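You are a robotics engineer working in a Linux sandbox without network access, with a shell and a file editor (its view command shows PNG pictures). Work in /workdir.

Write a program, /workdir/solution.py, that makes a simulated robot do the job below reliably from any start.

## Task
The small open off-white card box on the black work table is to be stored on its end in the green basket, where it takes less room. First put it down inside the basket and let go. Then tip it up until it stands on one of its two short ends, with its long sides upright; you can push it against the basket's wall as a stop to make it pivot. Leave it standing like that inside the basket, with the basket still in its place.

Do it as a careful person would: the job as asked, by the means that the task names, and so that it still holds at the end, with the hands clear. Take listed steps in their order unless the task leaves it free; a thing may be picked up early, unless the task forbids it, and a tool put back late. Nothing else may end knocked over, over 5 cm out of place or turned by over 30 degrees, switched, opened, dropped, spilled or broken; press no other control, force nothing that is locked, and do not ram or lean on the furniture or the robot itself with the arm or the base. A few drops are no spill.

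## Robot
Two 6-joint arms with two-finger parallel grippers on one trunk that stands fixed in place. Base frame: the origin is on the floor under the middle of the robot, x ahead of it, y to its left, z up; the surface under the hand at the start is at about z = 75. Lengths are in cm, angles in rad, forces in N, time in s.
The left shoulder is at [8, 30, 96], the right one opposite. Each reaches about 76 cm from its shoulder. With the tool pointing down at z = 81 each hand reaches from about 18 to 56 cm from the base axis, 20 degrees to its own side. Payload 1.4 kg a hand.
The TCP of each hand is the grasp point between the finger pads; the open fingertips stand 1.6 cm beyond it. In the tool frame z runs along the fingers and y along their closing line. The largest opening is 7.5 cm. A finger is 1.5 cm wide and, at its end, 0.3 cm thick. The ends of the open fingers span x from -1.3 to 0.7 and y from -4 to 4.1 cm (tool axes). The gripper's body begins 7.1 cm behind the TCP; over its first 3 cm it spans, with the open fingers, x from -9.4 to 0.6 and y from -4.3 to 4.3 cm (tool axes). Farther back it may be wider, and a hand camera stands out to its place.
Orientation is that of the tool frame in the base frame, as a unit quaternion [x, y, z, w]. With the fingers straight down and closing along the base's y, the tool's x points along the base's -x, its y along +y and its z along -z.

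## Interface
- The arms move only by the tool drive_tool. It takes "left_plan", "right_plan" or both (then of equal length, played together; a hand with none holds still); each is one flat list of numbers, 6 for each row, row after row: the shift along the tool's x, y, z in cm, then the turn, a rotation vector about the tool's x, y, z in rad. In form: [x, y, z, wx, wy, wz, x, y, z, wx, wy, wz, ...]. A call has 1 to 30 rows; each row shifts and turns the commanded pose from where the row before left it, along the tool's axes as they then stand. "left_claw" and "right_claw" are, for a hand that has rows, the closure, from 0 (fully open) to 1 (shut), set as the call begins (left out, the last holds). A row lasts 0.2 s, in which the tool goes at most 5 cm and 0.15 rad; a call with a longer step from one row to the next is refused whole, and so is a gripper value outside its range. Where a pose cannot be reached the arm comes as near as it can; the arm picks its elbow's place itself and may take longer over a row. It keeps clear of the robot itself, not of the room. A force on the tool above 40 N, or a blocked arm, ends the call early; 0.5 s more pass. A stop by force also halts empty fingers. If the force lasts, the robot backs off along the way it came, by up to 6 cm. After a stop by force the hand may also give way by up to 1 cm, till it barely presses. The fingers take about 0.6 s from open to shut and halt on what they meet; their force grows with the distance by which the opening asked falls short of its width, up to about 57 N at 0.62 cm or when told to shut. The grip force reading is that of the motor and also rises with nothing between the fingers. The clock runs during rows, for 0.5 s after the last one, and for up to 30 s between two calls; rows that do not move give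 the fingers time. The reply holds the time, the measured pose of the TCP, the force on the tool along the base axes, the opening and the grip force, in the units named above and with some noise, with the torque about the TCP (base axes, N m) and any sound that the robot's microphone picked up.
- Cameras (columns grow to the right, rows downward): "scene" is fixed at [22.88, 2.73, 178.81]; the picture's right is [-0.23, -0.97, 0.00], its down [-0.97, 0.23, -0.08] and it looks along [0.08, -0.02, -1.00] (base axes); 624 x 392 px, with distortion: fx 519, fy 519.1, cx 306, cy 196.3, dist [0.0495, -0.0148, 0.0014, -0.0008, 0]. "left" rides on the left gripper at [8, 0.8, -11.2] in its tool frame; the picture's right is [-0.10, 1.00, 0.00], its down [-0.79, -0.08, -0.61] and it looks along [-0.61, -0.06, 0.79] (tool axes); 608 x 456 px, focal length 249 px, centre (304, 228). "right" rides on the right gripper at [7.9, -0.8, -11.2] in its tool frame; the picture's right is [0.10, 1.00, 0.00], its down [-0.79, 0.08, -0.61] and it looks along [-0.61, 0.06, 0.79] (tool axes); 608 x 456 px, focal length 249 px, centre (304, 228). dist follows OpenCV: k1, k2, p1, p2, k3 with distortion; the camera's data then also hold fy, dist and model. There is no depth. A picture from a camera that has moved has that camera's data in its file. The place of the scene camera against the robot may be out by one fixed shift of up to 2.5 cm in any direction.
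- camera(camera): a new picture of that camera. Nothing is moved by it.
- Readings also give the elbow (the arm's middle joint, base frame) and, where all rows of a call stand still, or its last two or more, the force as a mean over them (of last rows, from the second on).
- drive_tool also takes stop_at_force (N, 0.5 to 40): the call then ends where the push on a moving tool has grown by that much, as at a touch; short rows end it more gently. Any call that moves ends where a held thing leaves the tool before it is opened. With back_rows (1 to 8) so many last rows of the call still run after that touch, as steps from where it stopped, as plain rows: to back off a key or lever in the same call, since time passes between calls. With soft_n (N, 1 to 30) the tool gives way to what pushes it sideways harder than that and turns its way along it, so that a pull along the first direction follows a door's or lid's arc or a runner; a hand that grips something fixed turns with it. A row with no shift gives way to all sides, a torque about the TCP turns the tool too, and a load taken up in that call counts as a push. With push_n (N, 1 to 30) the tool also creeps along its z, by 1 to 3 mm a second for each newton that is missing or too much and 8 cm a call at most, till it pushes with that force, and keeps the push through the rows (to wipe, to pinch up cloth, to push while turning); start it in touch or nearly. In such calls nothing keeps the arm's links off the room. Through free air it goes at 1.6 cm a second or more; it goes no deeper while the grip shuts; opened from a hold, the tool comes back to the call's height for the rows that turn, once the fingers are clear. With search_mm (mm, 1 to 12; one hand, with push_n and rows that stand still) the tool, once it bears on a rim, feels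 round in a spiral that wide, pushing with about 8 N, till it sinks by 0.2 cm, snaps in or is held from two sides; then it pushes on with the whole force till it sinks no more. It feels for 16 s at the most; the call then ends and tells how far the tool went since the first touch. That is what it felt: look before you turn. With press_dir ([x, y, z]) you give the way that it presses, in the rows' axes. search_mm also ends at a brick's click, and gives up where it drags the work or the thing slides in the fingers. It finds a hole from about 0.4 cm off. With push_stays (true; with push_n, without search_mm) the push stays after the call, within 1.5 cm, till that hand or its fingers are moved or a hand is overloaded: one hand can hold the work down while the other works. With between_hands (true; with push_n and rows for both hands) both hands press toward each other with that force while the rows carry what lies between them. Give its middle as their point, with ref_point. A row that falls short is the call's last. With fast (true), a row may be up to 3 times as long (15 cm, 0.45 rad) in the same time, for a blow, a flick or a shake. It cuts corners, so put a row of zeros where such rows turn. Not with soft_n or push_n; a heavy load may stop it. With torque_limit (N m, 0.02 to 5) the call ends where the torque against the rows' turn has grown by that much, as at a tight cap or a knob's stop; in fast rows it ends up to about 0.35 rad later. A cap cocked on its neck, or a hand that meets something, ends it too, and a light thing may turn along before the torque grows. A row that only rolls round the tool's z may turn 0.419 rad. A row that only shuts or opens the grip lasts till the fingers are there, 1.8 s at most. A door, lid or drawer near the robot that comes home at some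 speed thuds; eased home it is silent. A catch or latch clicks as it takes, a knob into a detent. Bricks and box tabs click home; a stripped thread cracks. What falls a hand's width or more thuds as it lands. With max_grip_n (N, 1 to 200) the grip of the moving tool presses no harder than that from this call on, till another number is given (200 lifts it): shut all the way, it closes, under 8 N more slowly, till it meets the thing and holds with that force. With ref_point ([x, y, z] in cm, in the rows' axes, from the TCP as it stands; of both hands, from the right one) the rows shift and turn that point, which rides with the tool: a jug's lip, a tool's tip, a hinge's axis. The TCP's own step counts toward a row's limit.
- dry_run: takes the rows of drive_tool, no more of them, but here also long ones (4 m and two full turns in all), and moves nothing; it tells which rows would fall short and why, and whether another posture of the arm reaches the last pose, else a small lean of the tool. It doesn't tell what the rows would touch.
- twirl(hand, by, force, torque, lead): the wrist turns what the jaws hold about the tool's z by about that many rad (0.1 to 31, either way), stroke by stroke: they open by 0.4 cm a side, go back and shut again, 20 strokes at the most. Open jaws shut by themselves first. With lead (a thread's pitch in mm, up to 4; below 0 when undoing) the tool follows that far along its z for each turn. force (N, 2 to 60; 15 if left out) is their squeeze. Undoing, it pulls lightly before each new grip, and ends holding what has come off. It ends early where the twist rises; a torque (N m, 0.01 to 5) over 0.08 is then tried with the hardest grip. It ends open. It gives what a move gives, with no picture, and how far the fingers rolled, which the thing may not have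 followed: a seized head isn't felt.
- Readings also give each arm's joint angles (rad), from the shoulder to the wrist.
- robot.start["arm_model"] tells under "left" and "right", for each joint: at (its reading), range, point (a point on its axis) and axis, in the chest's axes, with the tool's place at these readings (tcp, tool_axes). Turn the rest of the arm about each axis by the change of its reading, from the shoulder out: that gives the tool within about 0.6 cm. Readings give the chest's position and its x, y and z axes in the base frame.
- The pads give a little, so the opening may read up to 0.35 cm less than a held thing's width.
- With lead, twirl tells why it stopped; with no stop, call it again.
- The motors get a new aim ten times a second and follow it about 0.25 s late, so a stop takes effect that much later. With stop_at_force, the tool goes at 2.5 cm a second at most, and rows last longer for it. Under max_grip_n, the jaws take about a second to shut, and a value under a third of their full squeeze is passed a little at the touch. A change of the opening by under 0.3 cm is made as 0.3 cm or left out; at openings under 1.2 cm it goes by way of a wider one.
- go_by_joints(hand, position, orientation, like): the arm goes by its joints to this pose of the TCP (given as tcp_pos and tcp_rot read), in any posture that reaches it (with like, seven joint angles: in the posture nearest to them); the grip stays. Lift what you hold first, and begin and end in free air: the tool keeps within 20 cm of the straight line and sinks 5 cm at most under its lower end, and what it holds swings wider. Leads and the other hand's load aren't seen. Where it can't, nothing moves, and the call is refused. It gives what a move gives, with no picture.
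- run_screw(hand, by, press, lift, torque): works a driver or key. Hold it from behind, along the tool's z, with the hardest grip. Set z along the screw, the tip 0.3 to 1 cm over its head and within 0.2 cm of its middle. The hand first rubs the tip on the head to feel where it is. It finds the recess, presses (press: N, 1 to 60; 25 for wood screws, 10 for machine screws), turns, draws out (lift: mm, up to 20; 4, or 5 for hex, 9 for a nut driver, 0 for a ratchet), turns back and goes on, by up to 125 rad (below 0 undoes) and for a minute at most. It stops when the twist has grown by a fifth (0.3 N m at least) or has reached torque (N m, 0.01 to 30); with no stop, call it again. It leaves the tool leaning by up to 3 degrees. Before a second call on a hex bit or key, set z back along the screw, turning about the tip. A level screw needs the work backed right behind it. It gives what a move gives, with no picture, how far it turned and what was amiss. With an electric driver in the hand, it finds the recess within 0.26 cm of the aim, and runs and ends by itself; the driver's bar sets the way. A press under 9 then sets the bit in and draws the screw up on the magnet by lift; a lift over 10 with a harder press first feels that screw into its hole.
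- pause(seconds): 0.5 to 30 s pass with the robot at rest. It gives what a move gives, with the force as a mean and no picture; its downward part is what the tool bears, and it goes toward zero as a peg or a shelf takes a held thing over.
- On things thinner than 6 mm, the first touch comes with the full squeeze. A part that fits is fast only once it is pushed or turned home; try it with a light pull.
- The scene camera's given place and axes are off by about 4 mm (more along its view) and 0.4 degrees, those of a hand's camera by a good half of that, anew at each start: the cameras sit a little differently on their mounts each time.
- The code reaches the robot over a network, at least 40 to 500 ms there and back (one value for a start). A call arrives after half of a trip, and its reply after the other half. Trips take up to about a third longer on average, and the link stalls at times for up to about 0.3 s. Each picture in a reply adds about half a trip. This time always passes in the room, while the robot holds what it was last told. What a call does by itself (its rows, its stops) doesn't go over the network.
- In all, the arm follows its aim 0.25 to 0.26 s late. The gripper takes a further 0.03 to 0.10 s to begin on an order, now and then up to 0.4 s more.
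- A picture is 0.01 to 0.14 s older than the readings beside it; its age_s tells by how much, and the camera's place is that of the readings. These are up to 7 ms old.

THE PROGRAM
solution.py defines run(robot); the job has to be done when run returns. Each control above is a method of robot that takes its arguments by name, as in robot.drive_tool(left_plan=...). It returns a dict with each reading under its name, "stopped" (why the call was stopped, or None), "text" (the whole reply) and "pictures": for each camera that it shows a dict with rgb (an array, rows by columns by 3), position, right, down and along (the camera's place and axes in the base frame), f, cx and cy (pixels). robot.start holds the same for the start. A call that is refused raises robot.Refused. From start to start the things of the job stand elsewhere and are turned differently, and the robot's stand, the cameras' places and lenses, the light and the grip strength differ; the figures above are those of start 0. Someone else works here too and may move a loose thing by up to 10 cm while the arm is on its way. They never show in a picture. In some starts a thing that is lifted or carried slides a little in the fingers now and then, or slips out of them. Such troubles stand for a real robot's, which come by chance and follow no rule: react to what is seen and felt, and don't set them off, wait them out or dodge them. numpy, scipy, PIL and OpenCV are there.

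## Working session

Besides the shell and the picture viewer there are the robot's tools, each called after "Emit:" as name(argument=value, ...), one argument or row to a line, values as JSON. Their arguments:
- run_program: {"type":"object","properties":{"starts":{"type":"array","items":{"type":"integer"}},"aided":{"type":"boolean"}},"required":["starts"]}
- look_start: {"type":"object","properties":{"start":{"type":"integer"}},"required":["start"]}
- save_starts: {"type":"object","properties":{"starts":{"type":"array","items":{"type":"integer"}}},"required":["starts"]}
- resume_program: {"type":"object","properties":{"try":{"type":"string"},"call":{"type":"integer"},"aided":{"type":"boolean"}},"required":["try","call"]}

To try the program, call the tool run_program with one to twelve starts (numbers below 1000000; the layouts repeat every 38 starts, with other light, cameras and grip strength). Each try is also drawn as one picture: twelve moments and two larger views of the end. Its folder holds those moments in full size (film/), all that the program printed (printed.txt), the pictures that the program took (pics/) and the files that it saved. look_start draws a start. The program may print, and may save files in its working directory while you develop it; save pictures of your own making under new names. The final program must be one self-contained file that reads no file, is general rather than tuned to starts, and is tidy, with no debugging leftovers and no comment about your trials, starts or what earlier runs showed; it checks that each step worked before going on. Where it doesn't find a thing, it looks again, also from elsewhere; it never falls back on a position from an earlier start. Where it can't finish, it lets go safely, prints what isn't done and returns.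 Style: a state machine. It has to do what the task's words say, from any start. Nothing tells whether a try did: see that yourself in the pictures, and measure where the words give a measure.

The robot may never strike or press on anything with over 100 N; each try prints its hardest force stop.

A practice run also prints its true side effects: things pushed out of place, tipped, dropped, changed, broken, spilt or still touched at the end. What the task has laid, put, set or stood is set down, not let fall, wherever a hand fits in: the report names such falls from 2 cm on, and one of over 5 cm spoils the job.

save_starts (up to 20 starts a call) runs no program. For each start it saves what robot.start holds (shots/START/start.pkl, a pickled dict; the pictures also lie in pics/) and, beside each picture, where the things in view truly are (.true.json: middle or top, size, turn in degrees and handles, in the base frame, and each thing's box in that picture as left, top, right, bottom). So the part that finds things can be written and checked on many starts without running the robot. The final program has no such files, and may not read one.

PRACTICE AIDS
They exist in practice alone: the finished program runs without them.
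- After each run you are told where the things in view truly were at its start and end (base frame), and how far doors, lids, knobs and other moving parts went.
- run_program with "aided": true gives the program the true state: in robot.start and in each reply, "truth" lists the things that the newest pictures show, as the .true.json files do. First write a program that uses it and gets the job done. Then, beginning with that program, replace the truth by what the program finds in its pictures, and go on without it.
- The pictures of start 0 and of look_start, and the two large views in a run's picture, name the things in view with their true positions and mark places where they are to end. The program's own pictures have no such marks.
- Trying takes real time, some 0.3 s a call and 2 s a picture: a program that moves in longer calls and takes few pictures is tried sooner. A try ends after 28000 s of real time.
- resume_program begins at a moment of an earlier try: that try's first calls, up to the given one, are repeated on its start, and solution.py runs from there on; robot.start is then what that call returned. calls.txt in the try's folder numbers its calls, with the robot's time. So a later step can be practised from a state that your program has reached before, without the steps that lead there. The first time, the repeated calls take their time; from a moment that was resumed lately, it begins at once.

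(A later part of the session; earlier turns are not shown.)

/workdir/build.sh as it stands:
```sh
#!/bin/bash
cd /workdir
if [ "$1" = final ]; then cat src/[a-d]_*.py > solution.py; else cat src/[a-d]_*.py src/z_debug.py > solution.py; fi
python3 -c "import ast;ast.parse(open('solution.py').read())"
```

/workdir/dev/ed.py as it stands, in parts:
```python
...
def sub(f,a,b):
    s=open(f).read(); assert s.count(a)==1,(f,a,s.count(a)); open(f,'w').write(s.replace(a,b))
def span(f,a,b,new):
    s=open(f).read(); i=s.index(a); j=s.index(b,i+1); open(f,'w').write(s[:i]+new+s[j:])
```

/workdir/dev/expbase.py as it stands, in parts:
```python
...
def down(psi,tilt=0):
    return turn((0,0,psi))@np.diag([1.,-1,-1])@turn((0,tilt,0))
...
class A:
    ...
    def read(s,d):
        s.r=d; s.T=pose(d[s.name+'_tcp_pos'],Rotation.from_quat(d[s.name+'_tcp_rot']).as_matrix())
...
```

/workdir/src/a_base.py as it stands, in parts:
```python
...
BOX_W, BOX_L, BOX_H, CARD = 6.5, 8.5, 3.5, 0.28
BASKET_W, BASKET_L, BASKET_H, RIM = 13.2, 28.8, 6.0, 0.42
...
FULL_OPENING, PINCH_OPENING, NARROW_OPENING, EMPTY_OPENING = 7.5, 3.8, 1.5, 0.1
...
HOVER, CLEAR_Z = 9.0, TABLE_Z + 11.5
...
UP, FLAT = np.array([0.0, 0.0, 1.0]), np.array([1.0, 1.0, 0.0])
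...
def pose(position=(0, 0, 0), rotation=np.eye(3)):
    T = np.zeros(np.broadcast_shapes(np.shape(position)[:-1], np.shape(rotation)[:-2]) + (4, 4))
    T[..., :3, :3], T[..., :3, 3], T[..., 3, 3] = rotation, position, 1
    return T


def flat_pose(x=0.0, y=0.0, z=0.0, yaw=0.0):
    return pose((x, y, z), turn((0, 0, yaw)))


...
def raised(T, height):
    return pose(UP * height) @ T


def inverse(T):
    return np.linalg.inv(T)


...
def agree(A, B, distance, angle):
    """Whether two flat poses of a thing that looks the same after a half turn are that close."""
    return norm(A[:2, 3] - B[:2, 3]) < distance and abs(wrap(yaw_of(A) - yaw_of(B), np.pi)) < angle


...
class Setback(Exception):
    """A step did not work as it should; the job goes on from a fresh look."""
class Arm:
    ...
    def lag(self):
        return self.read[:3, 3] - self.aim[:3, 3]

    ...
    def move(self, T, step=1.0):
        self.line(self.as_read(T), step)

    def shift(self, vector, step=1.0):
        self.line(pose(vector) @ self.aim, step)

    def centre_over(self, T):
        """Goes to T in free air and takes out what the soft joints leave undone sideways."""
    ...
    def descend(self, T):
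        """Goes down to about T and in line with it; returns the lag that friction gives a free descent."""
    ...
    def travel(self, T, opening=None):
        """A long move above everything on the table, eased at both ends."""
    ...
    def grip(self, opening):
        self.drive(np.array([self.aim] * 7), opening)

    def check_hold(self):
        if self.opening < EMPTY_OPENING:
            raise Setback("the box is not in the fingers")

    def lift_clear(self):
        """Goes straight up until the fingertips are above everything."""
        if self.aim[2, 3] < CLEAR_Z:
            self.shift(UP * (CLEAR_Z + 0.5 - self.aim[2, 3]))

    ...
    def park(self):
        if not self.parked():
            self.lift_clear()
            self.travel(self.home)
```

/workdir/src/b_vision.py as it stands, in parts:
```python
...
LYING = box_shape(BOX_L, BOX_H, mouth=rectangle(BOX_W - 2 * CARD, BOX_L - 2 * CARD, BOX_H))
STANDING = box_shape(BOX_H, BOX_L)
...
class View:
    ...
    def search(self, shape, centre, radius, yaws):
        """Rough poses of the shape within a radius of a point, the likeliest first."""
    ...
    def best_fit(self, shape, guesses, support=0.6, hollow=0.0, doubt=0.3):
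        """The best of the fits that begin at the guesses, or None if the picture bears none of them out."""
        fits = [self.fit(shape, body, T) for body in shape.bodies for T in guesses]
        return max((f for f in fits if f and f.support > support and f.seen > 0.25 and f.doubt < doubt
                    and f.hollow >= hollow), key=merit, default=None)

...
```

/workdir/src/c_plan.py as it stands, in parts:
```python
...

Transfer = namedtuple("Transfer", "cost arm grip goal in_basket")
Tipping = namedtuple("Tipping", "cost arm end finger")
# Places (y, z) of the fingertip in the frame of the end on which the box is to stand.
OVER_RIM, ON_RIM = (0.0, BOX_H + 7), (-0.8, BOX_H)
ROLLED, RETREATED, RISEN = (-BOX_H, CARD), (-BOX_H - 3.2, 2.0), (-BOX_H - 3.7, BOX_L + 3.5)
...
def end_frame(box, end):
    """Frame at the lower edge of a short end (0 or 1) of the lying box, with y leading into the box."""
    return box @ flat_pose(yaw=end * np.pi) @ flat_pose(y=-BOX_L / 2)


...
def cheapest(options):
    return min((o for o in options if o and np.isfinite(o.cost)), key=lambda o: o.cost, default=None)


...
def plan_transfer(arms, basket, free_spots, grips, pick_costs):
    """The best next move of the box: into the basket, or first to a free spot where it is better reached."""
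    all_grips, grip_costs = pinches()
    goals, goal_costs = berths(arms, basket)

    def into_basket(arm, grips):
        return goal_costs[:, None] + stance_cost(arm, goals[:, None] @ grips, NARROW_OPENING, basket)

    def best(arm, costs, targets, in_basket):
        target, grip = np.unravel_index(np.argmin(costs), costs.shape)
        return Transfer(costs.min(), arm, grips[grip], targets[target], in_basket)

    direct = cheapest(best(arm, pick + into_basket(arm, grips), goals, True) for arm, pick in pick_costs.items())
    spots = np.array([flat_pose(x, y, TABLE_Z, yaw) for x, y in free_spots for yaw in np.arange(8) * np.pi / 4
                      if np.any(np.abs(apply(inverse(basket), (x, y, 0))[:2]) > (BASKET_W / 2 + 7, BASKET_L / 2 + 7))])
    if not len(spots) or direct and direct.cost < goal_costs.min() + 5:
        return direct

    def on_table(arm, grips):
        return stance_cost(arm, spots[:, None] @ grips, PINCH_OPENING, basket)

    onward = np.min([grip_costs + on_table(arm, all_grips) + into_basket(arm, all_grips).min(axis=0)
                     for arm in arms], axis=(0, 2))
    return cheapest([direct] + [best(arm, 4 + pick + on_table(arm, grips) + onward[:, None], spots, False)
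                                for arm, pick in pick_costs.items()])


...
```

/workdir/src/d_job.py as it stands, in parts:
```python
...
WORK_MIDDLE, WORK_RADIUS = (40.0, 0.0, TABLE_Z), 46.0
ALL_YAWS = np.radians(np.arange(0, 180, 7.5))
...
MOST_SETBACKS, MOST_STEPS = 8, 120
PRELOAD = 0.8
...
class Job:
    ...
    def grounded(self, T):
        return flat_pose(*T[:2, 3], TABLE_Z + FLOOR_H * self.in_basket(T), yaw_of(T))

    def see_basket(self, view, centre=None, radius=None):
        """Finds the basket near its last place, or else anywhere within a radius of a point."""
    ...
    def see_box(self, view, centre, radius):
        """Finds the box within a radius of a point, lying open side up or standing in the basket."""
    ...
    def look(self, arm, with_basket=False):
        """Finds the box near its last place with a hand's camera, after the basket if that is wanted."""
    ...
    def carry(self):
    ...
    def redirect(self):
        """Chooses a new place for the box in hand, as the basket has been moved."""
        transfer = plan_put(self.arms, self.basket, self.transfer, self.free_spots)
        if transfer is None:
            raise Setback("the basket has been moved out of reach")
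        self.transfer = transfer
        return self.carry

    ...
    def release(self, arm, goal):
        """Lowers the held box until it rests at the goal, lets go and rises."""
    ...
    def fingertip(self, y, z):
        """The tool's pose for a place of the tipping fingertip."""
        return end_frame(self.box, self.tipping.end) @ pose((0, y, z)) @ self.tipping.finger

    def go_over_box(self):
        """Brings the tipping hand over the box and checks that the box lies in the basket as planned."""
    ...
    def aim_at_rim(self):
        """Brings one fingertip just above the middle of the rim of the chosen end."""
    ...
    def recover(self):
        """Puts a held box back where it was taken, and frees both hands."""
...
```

```bash
cd /workdir; cat src/d_job.py; cat src/z_debug.py; cat dev/ed.py
```

```text
# ---------------------------------------------------------------- the job

WORK_MIDDLE, WORK_RADIUS = (40.0, 0.0, TABLE_Z), 46.0
ALL_YAWS = np.radians(np.arange(0, 180, 7.5))
NEAR_YAWS = np.radians(np.arange(-15, 16, 5))
MOST_SETBACKS, MOST_STEPS = 8, 120
PRELOAD = 0.8


def like(T, earlier):
    """Of the two poses a half turn apart that mean the same, the one nearer to an earlier pose."""
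    if earlier is not None and np.cos(yaw_of(T) - yaw_of(earlier)) < 0:
        return T @ flat_pose(yaw=np.pi)
    return T


class Job:
    """A state machine: each state is a method that returns the next state, or None at the end."""

    def __init__(self, robot):
        self.robot = robot
        self.arms = [Arm(robot, "left"), Arm(robot, "right")]
        self.arms[0].partner, self.arms[1].partner = self.arms[::-1]
        self.basket = self.box = self.posture = None
        self.free_spots = []
        self.transfer = self.tipping = None
        self.put_down = False

    def run(self):
        state, setbacks = self.survey, 0
        for _ in range(MOST_STEPS):
            try:
                state = state()
            except (Setback, self.robot.Refused) as trouble:
                print(f"{state.__name__}: {trouble}")
                setbacks += 1
                state = self.recover
            if state is None:
                return
            if setbacks > MOST_SETBACKS:
                break
        self.give_up()

    # -------- seeing

    def view(self, arm=None):
        camera = "scene" if arm is None else arm.name
        view = View(self.robot.camera(camera=camera)["pictures"][camera], arm)
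        for other in self.arms:
            if other is not arm:
                view.hide_arm(other)
        return view

    def in_basket(self, T):
        return self.basket is not None and np.all(
            np.abs(apply(inverse(self.basket), T[:3, 3])[:2]) < (FLOOR_W / 2, FLOOR_L / 2))

    def near_basket(self):
        return norm(self.box[:2, 3] - self.basket[:2, 3]) < BASKET_L / 2 + BOX_L

    def grounded(self, T):
        return flat_pose(*T[:2, 3], TABLE_Z + FLOOR_H * self.in_basket(T), yaw_of(T))

    def see_basket(self, view, centre=None, radius=None):
        """Finds the basket near its last place, or else anywhere within a radius of a point."""
        if centre is None:
            guesses = [self.basket] + view.search(BASKET, self.basket[:3, 3], 6, yaw_of(self.basket) + NEAR_YAWS)[:2]
        else:
            guesses = view.search(BASKET, centre, radius, ALL_YAWS)[:4]
        fit = view.best_fit(BASKET, guesses, support=0.7)
        if fit is None:
            return False
        view.accept(fit)
        view.hide_near_walls(fit.T)
        self.basket = like(fit.T, self.basket)
        return True

    def see_box(self, view, centre, radius):
        """Finds the box within a radius of a point, lying open side up or standing in the basket."""
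        guesses = [self.grounded(T) for T in view.search(LYING, centre, radius, ALL_YAWS)[:5]]
        fits = [view.best_fit(LYING, guesses, support=0.8) if view.close else view.best_fit(LYING, guesses, hollow=0.38)]
        if self.put_down and view.close:
            guesses = [self.grounded(T) for T in view.search(STANDING, centre, radius, ALL_YAWS)[:3]]
            fits.append(view.best_fit(STANDING, list(filter(self.in_basket, guesses)), support=0.85))
        fit = max(filter(None, fits), key=merit, default=None)
        if fit is None:
            return False
        view.accept(fit)
        self.box, self.posture = like(fit.T, self.box), fit.shape
        return True

    def see_basket_sides(self, view):
        """Finds the basket in a picture that may show only its long sides."""
        guesses = [self.basket @ flat_pose(x) for x in (-1.5, 0, 1.5)]
        fit = view.best_fit(BASKET, guesses, support=0.6, doubt=np.inf)
        if fit is None:
            return False
        self.basket = fit.T @ flat_pose(y=(inverse(fit.T) @ self.basket)[1, 3])
        return True

    def look(self, arm, with_basket=False):
        """Finds the box near its last place with a hand's camera, after the basket if that is wanted."""
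        view = self.view(arm)
        if with_basket:
            self.see_basket(view)
        if not self.see_box(view, self.box[:3, 3], 12):
            raise Setback("the box is not where it was")
        arm.error = view.error
        return view

    def see_free_spots(self, view):
        """Notes where the table is bare: evenly coloured like the table round the box."""
        angles = np.linspace(0, 2 * np.pi, 40)
        ring = np.column_stack([np.cos(angles), np.sin(angles), 0 * angles])
        disc = np.linspace(0.5, 7.5, 15)[:, None, None] * ring
        table = np.median(sample(view.rgb, view.project(self.box[:3, 3] + 8 * ring[None]))[0], axis=0)
        self.free_spots = []
        for x, y in product(range(28, 49, 4), range(-16, 25, 4)):
            pixels = view.project(disc + (x, y, TABLE_Z))
            contrast = np.log((sample(view.rgb, pixels) + 0.05) / (table + 0.05))
            if sample(view.valid, pixels).min() > 0.99 and np.abs(contrast).max() < 0.45:
                self.free_spots.append((x, y))

    # -------- states

    def survey(self):
        for arm in self.arms:
            arm.park()
        view = self.view()
        if self.see_basket(view, WORK_MIDDLE, WORK_RADIUS) and self.see_box(view, WORK_MIDDLE, WORK_RADIUS):
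            self.see_free_spots(view)
            return self.plan
        return self.scan

    def scan(self):
        """Looks with the hands' cameras where the things were last, and then all over the table."""
        places = [T[:2, 3] for T in (self.box, self.basket) if T is not None]
        places += [(35, 5), (50, 10), (50, 30), (35, 30), (35, -5), (50, -10), (50, -30), (35, -30)]
        basket_seen = box_seen = False
        for x, y in places:
            arm = min(self.arms, key=lambda a: norm(a.kinematics.point[0, :2] - (x, y)))
            arm.partner.park()
            arm.travel(arm.overlook(x, y))
            view = self.view(arm)
            basket_seen |= self.see_basket(view, (x, y, TABLE_Z), 20)
            box_seen |= self.see_box(view, (x, y, TABLE_Z), 20)
            if basket_seen and box_seen:
                return self.plan
        raise Setback("the basket was not found" if box_seen else "the box was not found")

    def plan(self):
        if self.posture is STANDING:
            return self.finish
        self.put_down = self.put_down and self.in_basket(self.box)
        tipping = plan_tipping(self.arms, self.basket, self.box) if self.put_down else None
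        self.transfer = plan_pick(self.arms, self.basket, self.box, self.free_spots)
        if tipping and (self.transfer is None or tipping.cost < self.transfer.cost + 5):
            self.tipping = tipping
            return self.go_over_box
        if self.transfer is None:
            raise Setback("the hands cannot bring the box to a place where they can tip it")
        return self.approach

    def approach(self):
        arm, expected = self.transfer.arm, self.box
        arm.partner.park()
        arm.lift_clear()
        arm.travel(raised(self.box @ self.transfer.grip, HOVER), PINCH_OPENING)
        self.look(arm, with_basket=self.near_basket())
        return self.pinch if self.posture is LYING and agree(self.box, expected, 3.5, 0.25) else self.plan

    def pinch(self):
        arm, grip, expected = self.transfer.arm, self.transfer.grip, self.box
        arm.move(raised(self.box @ grip, 5.0))
        self.look(arm, with_basket=self.near_basket())
        if not agree(self.box, expected, 2.0, 0.15):
            arm.shift(UP * (HOVER - 4.0))
            return self.plan
        arm.centre_over(raised(self.box @ grip, 3.5))
        arm.lower(self.box @ grip)
        arm.grip(0)
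        if not EMPTY_OPENING < arm.opening < 3 * CARD:
            raise Setback("the fingers did not close on a wall of the box")
        arm.held = inverse(grip)
        self.put_down = False
        arm.shift(UP * (HOVER + 0.8))
        arm.check_hold()
        return self.carry

    def carry(self):
        arm, goal, expected = self.transfer.arm, self.transfer.goal, self.basket
        arm.travel(raised(goal @ self.transfer.grip, HOVER + 0.5))
        arm.check_hold()
        if self.transfer.in_basket:
            view = self.view(arm)
            basket_seen = self.see_basket(view)
            if not basket_seen and not self.see_basket(self.view(), WORK_MIDDLE, WORK_RADIUS):
                raise Setback("the basket is not where it was")
            if not agree(self.basket, expected, 3.5, 0.2):
                return self.redirect
            arm.error = view.error
            self.transfer = self.transfer._replace(goal=self.basket @ inverse(expected) @ goal)
        return self.set_down

    def redirect(self):
        """Chooses a new place for the box in hand, as the basket has been moved."""
        transfer = plan_put(self.arms, self.basket, self.transfer, self.free_spots)
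        if transfer is None:
            raise Setback("the basket has been moved out of reach")
        self.transfer = transfer
        return self.carry

    def set_down(self):
        arm = self.transfer.arm
        self.release(arm, self.transfer.goal)
        self.box, self.put_down = self.transfer.goal, self.transfer.in_basket
        return self.plan

    def release(self, arm, goal):
        """Lowers the held box until it rests at the goal, lets go and rises."""
        tool = goal @ inverse(arm.held)
        arm.centre_over(raised(tool, BASKET_H + 1))
        free_lag = arm.descend(raised(tool, 1.8))
        while arm.lag[2] < free_lag + 0.45 and arm.tool[2, 3] > tool[2, 3] - 0.8:
            arm.shift(-0.4 * UP, step=0.3)
        arm.check_hold()
        if arm.tool[2, 3] > tool[2, 3] + 1.8:
            raise Setback("the box came down on something")
        arm.grip(NARROW_OPENING)
        arm.held = None
        arm.shift(UP * (HOVER + 2))

    def fingertip(self, y, z):
        """The tool's pose for a place of the tipping fingertip."""
        return end_frame(self.box, self.tipping.end) @ pose((0, y, z)) @ self.tipping.finger

    def go_over_box(self):
        """Brings the tipping hand over the box and checks that the box lies in the basket as planned."""
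        arm, expected, planned = self.tipping.arm, self.box, inverse(self.basket) @ self.box
        arm.partner.park()
        arm.lift_clear()
        arm.travel(self.fingertip(*OVER_RIM), NARROW_OPENING)
        view = self.look(arm)
        if self.posture is not LYING or not agree(self.box, expected, 6.0, 0.35):
            raise Setback("the box is not where it was put")
        self.basket = self.box @ inverse(planned)
        if not self.see_basket_sides(view):
            raise Setback("the basket is not round the box")
        return self.aim_at_rim if agree(inverse(self.basket) @ self.box, planned, 0.7, 0.09) else self.plan

    def aim_at_rim(self):
        """Brings one fingertip just above the middle of the rim of the chosen end."""
        arm, expected = self.tipping.arm, self.box
        arm.move(raised(self.fingertip(*ON_RIM), 3.0))
        self.look(arm)
        if self.posture is not LYING or not agree(self.box, expected, 1.5, 0.15):
            raise Setback("the box has been moved")
        arm.centre_over(raised(self.fingertip(*ON_RIM), 2.2))
        return self.tip_up

    def tip_up(self):
        """Bears on the rim and follows it: forward while it carries the fingertip, down while it yields."""
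        arm, frame = self.tipping.arm, end_frame(self.box, self.tipping.end)

        def place():
            return (inverse(frame) @ arm.tool @ inverse(self.tipping.finger))[1:3, 3]

        def step(y, z):
            arm.shift(frame[:3, :3] @ (0, y, z), step=0.35)
            return arm.lag[2]

        bearing_lag = arm.descend(raised(self.fingertip(*ON_RIM), 0.7)) + PRELOAD
        lag = arm.lag[2]
        rolling = False
        for _ in range(26):
            y, z = place()
            rolling |= lag > bearing_lag or y < -0.8
            if y < ROLLED[0] + 0.2 or not rolling and z < BOX_H - 1.2:
                break
            lag = step(-0.5, 0) if lag > bearing_lag else step(-0.2 * rolling, -0.6)
        arm.shift(arm.lag + 1.2 * UP, step=0.5)
        y, z = place()
        if rolling:
            step(RETREATED[0] - ROLLED[0], 0.3)
        step(RISEN[0] - RETREATED[0], RISEN[1] - z)
        self.box = frame @ flat_pose(y=y + BOX_H / 2)
        return self.check

    def check(self):
        self.look(self.tipping.arm)
        if self.posture is not STANDING:
            raise Setback("the box has not come to stand")
        return self.finish

    def finish(self):
        for arm in self.arms:
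            arm.park()
        print("Done: the box stands on its end in the basket.")

    def recover(self):
        """Puts a held box back where it was taken, and frees both hands."""
        for arm in self.arms:
            if arm.held is not None and arm.opening > EMPTY_OPENING:
                arm.lift_clear()
                arm.travel(raised(self.box @ inverse(arm.held), HOVER))
                self.release(arm, self.box)
            elif EMPTY_OPENING < arm.opening < 1:
                arm.grip(NARROW_OPENING)
            arm.held = None
            arm.lift_clear()
        return self.survey

    def give_up(self):
        try:
            self.recover()
            for arm in self.arms:
                arm.park()
        except (Setback, self.robot.Refused) as trouble:
            print(f"give_up: {trouble}")
        print("Not done: the box is in the basket but does not stand on its end." if self.put_down
              else "Not done: the box has not been put into the basket, nor stood on its end.")


def run(robot):
    Job(robot).run()


# ======== DEBUG
import pickle as _pk, functools as _ft, traceback as _tb
np.set_printoptions(precision=2, suppress=True, linewidth=200)
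_LOG=[]; _TXT=[]; _TR={}; _J=[None]
def _say(*a): _TXT.append(' '.join(str(x) for x in a))
class _Spy:
    def __init__(s,r): s.r=r; s.start=r.start; s.Refused=r.Refused; s.n=0; s.note(r.start)
    def note(s,d):
        for t in d.get('truth',[]):
            if 'centre' in t and t['name'] in('small white box','green basket'): _TR[t['name'][:5]]=t
    def __getattr__(s,k):
        def f(**kw):
            d=getattr(s.r,k)(**kw); s.n+=1; s.note(d); s.last=d
            if k=='camera':
                c=kw['camera']; j=_J[0]
                _LOG.append(dict(n=s.n,state=j.now,cam=c,pic=d['pictures'][c],truth=dict(_TR),box=j.box,basket=j.basket,put_down=j.put_down,arms={a.name:(a.read,a.opening,a.held) for a in j.arms}))
                _say('  pic',len(_LOG)-1,c,_true())
            return d
        return f
def _true():
    b,k=_TR.get('small'),_TR.get('green')
    return '' if not b or not k else f"TRUE box {b['centre']} {b['yaw']} t{b['tilt']} bk {k['centre']} {k['yaw']} t{k['tilt']}"
def _p(T): return None if T is None else '(%.1f %.1f %.1f y%.0f)'%(*T[:3,3],np.degrees(yaw_of(T)))
def _wrap_state(name):
    f=getattr(Job,name)
    @_ft.wraps(f)
    def g(self):
        self.now=name; _say(f'[{self.robot.n}]',name,'box',_p(self.box),'bk',_p(self.basket)); _SEQ.append(name[:4])
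        try: return f(self)
        except Exception as e: _say('  !!',repr(e)); _SEQ.append('!'); raise
    setattr(Job,name,g)
_SEQ=[]
for _n in 'survey scan plan approach pinch carry redirect set_down go_over_box aim_at_rim tip_up check finish recover'.split(): _wrap_state(_n)
_bf=View.best_fit
def _best(self,shape,guesses,**kw):
    f=_bf(self,shape,guesses,**kw)
    nm='basket' if shape is BASKET else 'lying' if shape is LYING else 'standing'
    _say('    fit',nm,None if f is None else _p(f.T)+' sup %.2f seen %.2f dbt %.2f hol %.2f miss %.2f err %s'%(f.support,f.seen,f.doubt,f.hollow,f.miss,np.r_[np.degrees(f.error[:2]),f.error[2]]))
    return f
View.best_fit=_best
_dr=Arm.drive
def _drive(self,aims,opening=None):
    try: _dr(self,aims,opening)
    finally: _note(self,aims)
def _note(self,aims):
    j=_J[0]; b,k=_TR.get('small'),_TR.get('green')
    if j.now=='tip_up':
        W=inverse(end_frame(j.box,j.tipping.end)); t=(W@self.tool@inverse(j.tipping.finger))[:3,3]
        x='tip %s lag %s F%.0f'%(t,W[:3,:3]@(self.read[:3,3]-aims[-1][:3,3]),j.robot.last[self.name+'_wrist_force'][2])
        if b and k:
            c=apply(W,b['centre']); th=np.radians(b['tilt']); K=apply(W,k['centre']); e=c[1]-3.97*np.cos(th)-1.75*np.sin(th)
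            if getattr(j,'_W',None) is None or not np.allclose(j._W,W): j._W,j._K,j._e=W,K,e-0.28
            x+=' t%s edge-tip %.2f x%.1f y%.0f bk %s y%.0f'%(b['tilt'],e-j._e-t[1],c[0],b['yaw'],(K-j._K)[:2],k['yaw'])
        _say('   ',self.name[0],len(aims),x); return
    _say('   ',self.name[0],len(aims),'at',self.read[:3,3],'lag',self.read[:3,3]-aims[-1][:3,3],'op',self.opening)
Arm.drive=_drive
def run(robot):
    r=_Spy(robot); j=Job(r); _J[0]=j; j.now='init'
    try: j.run(); j.now='end'; j.view()
    except Exception: _tb.print_exc(); _say(_tb.format_exc())
    finally:
        open('trace.txt','w').write('\n'.join(_TXT)+'\n'); _pk.dump(dict(log=_LOG,start={k:v for k,v in robot.start.items() if k!='pictures'}),open('log.pkl','wb'))
        print(' '.join(_SEQ))
A,B,C,D,Z=('src/'+n for n in('a_base.py','b_vision.py','c_plan.py','d_job.py','z_debug.py'))
def sub(f,a,b):
    s=open(f).read(); assert s.count(a)==1,(f,a,s.count(a)); open(f,'w').write(s.replace(a,b))
def span(f,a,b,new):
    s=open(f).read(); i=s.index(a); j=s.index(b,i+1); open(f,'w').write(s[:i]+new+s[j:])
```

```bash
cd /workdir; cat > /tmp/e1.py <<'EOF'
exec(open('dev/ed.py').read())
# 1 aim
sub(C,"OVER_RIM, ON_RIM = (0.0, BOX_H + 7), (-0.8, BOX_H)","OVER_RIM, ON_RIM = (0.0, BOX_H + 7), (-0.2, BOX_H)")
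# 2 goal relative to the basket
sub(C,'Transfer = namedtuple("Transfer", "cost arm grip goal in_basket")','# The goal of a transfer is given in the basket\'s frame if it is in the basket, or else in the base frame.\nTransfer = namedtuple("Transfer", "cost arm grip goal in_basket")')
sub(C,"""    direct = cheapest(best(arm, pick + into_basket(arm, grips), goals, True) for arm, pick in pick_costs.items())
""","""    direct = cheapest(best(arm, pick + into_basket(arm, grips), inverse(basket) @ goals, True)
                      for arm, pick in pick_costs.items())
""")
span(D,"    def carry(self):","    def redirect(self):",'''    def carry(self):
        arm, expected = self.transfer.arm, self.basket
        arm.travel(raised(self.goal @ self.transfer.grip, HOVER + 0.5))
        arm.check_hold()
        if self.transfer.in_basket:
            view = self.view(arm)
            if not self.see_basket(view) and not self.see_basket(self.view(), WORK_MIDDLE, WORK_RADIUS):
                raise Setback("the basket is not where it was")
            if not agree(self.basket, expected, 3.5, 0.2):
                return self.redirect
            arm.error = view.error
        return self.set_down

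''')
sub(D,"""        arm = self.transfer.arm
        self.release(arm, self.transfer.goal)
        self.box, self.put_down = self.transfer.goal, self.transfer.in_basket
""","""        self.transfer.arm.release(self.goal)
        self.box, self.put_down = self.goal, self.transfer.in_basket
""")
span(D,"    def release(self, arm, goal):","    def go_over_box(self):","")
sub(D,"                self.release(arm, self.box)","                arm.release(self.box)")
sub(A,"    def lift_clear(self):",'''    def release(self, goal):
        """Lowers the held box until it rests at the goal, lets go and rises."""
        tool = goal @ inverse(self.held)
        self.centre_over(raised(tool, BASKET_H + 1))
        free_lag = self.descend(raised(tool, 1.8))
        while self.lag[2] < free_lag + 0.45 and self.tool[2, 3] > tool[2, 3] - 0.8:
            self.shift(-0.4 * UP, step=0.3)
        self.check_hold()
        if self.tool[2, 3] > tool[2, 3] + 1.8:
            raise Setback("the box came down on something")
        self.grip(NARROW_OPENING)
        self.held = None
        self.shift(UP * (HOVER + 2))

    def lift_clear(self):''')
sub(D,"    # -------- states\n",'''    # -------- places

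    @property
    def goal(self):
        """Where the box is to be set down."""
        return self.basket @ self.transfer.goal if self.transfer.in_basket else self.transfer.goal

    @property
    def end(self):
        """The frame of the end on which the box is to stand."""
        return end_frame(self.box, self.tipping.end)

    def fingertip_at(self, y, z):
        """The tool's pose that puts the tipping fingertip at a place in the end's frame."""
        return self.end @ pose((0, y + self.nudge, z)) @ self.tipping.finger

    def fingertip_place(self):
        _, y, z = (inverse(self.end) @ self.tipping.arm.tool @ inverse(self.tipping.finger))[:3, 3]
        return y - self.nudge, z

    def shift_fingertip(self, y, z):
        self.tipping.arm.shift(self.end[:3, :3] @ (0, y, z), step=0.35)

    def borne(self):
        """Whether the rim holds the fingertip up against the soft arm."""
        return self.tipping.arm.lag[2] > self.free_lag + PRELOAD

    # -------- states
''')
sub(D,"arm.travel(self.fingertip(*OVER_RIM), NARROW_OPENING)","arm.travel(self.fingertip_at(*OVER_RIM), NARROW_OPENING)")
span(D,"    def aim_at_rim(self):","    def recover(self):",'''    def aim_at_rim(self):
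        """Brings one fingertip just above the middle of the rim of the chosen end."""
        arm, expected = self.tipping.arm, self.box
        arm.move(raised(self.fingertip_at(*ON_RIM), 3.0))
        self.look(arm)
        if self.posture is not LYING or not agree(self.box, expected, 1.5, 0.15):
            raise Setback("the box has been moved")
        arm.centre_over(raised(self.fingertip_at(*ON_RIM), 2.2))
        return self.press_rim

    def press_rim(self):
        """Lowers the fingertip until the rim bears it, or carries it outward as the box begins to tip."""
        self.free_lag = self.tipping.arm.descend(raised(self.fingertip_at(*ON_RIM), 0.7))
        while True:
            y, z = self.fingertip_place()
            if self.borne() or y < ON_RIM[0] - 0.7:
                self.rim_height = z
                return self.roll_over
            if z < BOX_H - 1.2:
                self.adjust_aim(inward=True)
                raise Setback("the fingertip has missed the rim")
            self.shift_fingertip(0, -0.6)

    def roll_over(self):
        """Follows the rim round the end's lower edge: outward while it bears, down while it yields."""
        self.rolls += 1
        for _ in range(MOST_ROLLING_STEPS):
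            if self.fingertip_place()[0] < ROLLED[0] + 0.2:
                break
            self.shift_fingertip(*((-0.5, 0) if self.borne() else (-0.2, -0.6)))
        self.sunk = self.rim_height - self.fingertip_place()[1]
        return self.withdraw

    def withdraw(self):
        """Takes the fingertip out through the box's open side, and up."""
        arm = self.tipping.arm
        arm.shift(arm.lag + 1.2 * UP, step=0.5)
        y, z = self.fingertip_place()
        self.shift_fingertip(RETREATED[0] - ROLLED[0], 0.3)
        self.shift_fingertip(RISEN[0] - RETREATED[0], RISEN[1] - z)
        self.box = self.end @ flat_pose(y=y + BOX_H / 2)
        return self.check

    def check(self):
        self.look(self.tipping.arm)
        if self.posture is not STANDING:
            # A fingertip that sank by the box's whole height slid off outside; else it slid inside the wall.
            self.adjust_aim(inward=self.sunk > BOX_H - 0.9)
            raise Setback("the box has not come to stand")
        return self.finish

    def finish(self):
        """Clears the hands and makes sure that the box has stayed up."""
        for arm in self.arms:
            arm.park()
        view = self.view()
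        if self.see_basket(view) and self.see_box(view, self.box[:3, 3], 12) and self.posture is LYING:
            raise Setback("the box has fallen over")
        print("Done: the box stands on its end in the basket.")

''')
sub(D,'''    # -------- states
''','''    def adjust_aim(self, inward):
        self.nudge = np.clip(self.nudge + (NUDGE if inward else -NUDGE), -2 * NUDGE, 2 * NUDGE)

    # -------- states
''')
sub(D,"MOST_SETBACKS, MOST_STEPS = 8, 120\nPRELOAD = 0.8","MOST_STEPS, MOST_SETBACKS, MOST_ROLLS, MOST_ROLLING_STEPS = 150, 8, 4, 24\nPRELOAD, NUDGE = 0.8, 0.25")
sub(D,"""        self.put_down = False

    def run""","""        self.put_down = False
        self.rolls = 0
        self.nudge = self.free_lag = self.rim_height = self.sunk = 0.0

    def run""")
sub(D,"""            return self.finish
        self.put_down =""","""            return self.finish
        if self.rolls == MOST_ROLLS:
            return self.give_up
        self.put_down =""")
sub(D,"""        fits = [view.best_fit(LYING, guesses, support=0.8) if view.close else view.best_fit(LYING, guesses, hollow=0.38)]
        if self.put_down and view.close:
            guesses = [self.grounded(T) for T in view.search(STANDING, centre, radius, ALL_YAWS)[:3]]
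            fits.append(view.best_fit(STANDING, list(filter(self.in_basket, guesses)), support=0.85))
""","""        support, hollow = (0.8, 0.0) if view.close else (0.6, 0.38)
        fits = [view.best_fit(LYING, guesses, support, hollow)]
        if self.rolls:
            guesses = [self.grounded(T) for T in view.search(STANDING, centre, radius, ALL_YAWS)[:3]]
            fits.append(view.best_fit(STANDING, list(filter(self.in_basket, guesses)), support=0.85))
""")
sub(Z,"aim_at_rim tip_up check","aim_at_rim press_rim roll_over withdraw check")
sub(Z,"if j.now=='tip_up':","if j.now in('press_rim','roll_over','withdraw'):")
sub(Z,"try: j.run(); j.now='end'; j.view()","try: j.run()")
EOF
python3 /tmp/e1.py && ./build.sh && cat dev/tipstat.py; grep -n "goal" dev/*.py | head
```

```text
import re,glob,sys,numpy as np
first=int(sys.argv[1]); last=int(sys.argv[2]) if len(sys.argv)>2 else 999
for d in sorted(glob.glob('runs/*_start*')):
    if not first<=int(d[5:8])<=last: continue
    try: t=open(d+'/trace.txt').read()
    except: continue
    for m in re.finditer(r'tip_up box.*?\n((?:    [lr] \d+ tip.*\n)+)(.*\n.*\n.*\n.*\n)',t):
        R=[]
        for l in m.group(1).splitlines():
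            v=[float(x) for x in re.findall(r'-?\d+\.?\d*',l.split('tip',1)[1].replace('edge-tip','e'))]
            R.append(v+[np.nan]*(14-len(v)))
        R=np.array(R); ok='fit standing (' in m.group(2) and 'lying (' not in m.group(2)
        B=R[:-3]; free=max(B[0,5],B[1,5]); i=np.argmax(B[:,5]>free+0.7)
        j=np.argmax(B[:,1]<-0.8)
        s=f"{d[5:]:14s} {m.group(1)[4]} {'ok' if ok else 'NO'} n{len(B):2d} y0 {B[2,1]:5.2f} bear y {B[i,1]:5.2f} z {B[i,2]:.2f} zmin0 {B[:j or None,2].min():.2f} end y {B[-1,1]:.1f} z {B[-1,2]:5.2f} dz {B[i,2]-B[-1,2]:.2f} ylag {B[-1,4]:.1f}"
        if not np.isnan(R[0,7]):
            T=B[:,7]; E=B[:,8]; k=np.argmax(T>5)
            s+=f" e0 {E[k-1]:5.2f} e[{E[(T>5)&(T<75)].min(initial=9):5.2f} {E[(T>5)&(T<75)].max(initial=-9):5.2f}] eN {E[-1]:5.2f} tN {T[-1]:.0f}"
        print(s)
dev/p1.py:118:sub(D,'''        self.box = self.transfer.goal
dev/p1.py:121:''','''        self.box, self.put_down = self.transfer.goal, self.transfer.in_basket
dev/t_p.py:8:        out+=f'RELAY {tr.arm.name[0]} {tr.cost:.1f} t{tilt(tr.grip):.0f} '; tr=plan_pick(A,S,tr.goal,spots)
dev/t_p.py:10:    y=apply(inverse(S),tr.goal[:3,3])[1]
dev/t_p.py:11:    tp=plan_tipping(A,S,tr.goal)
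```

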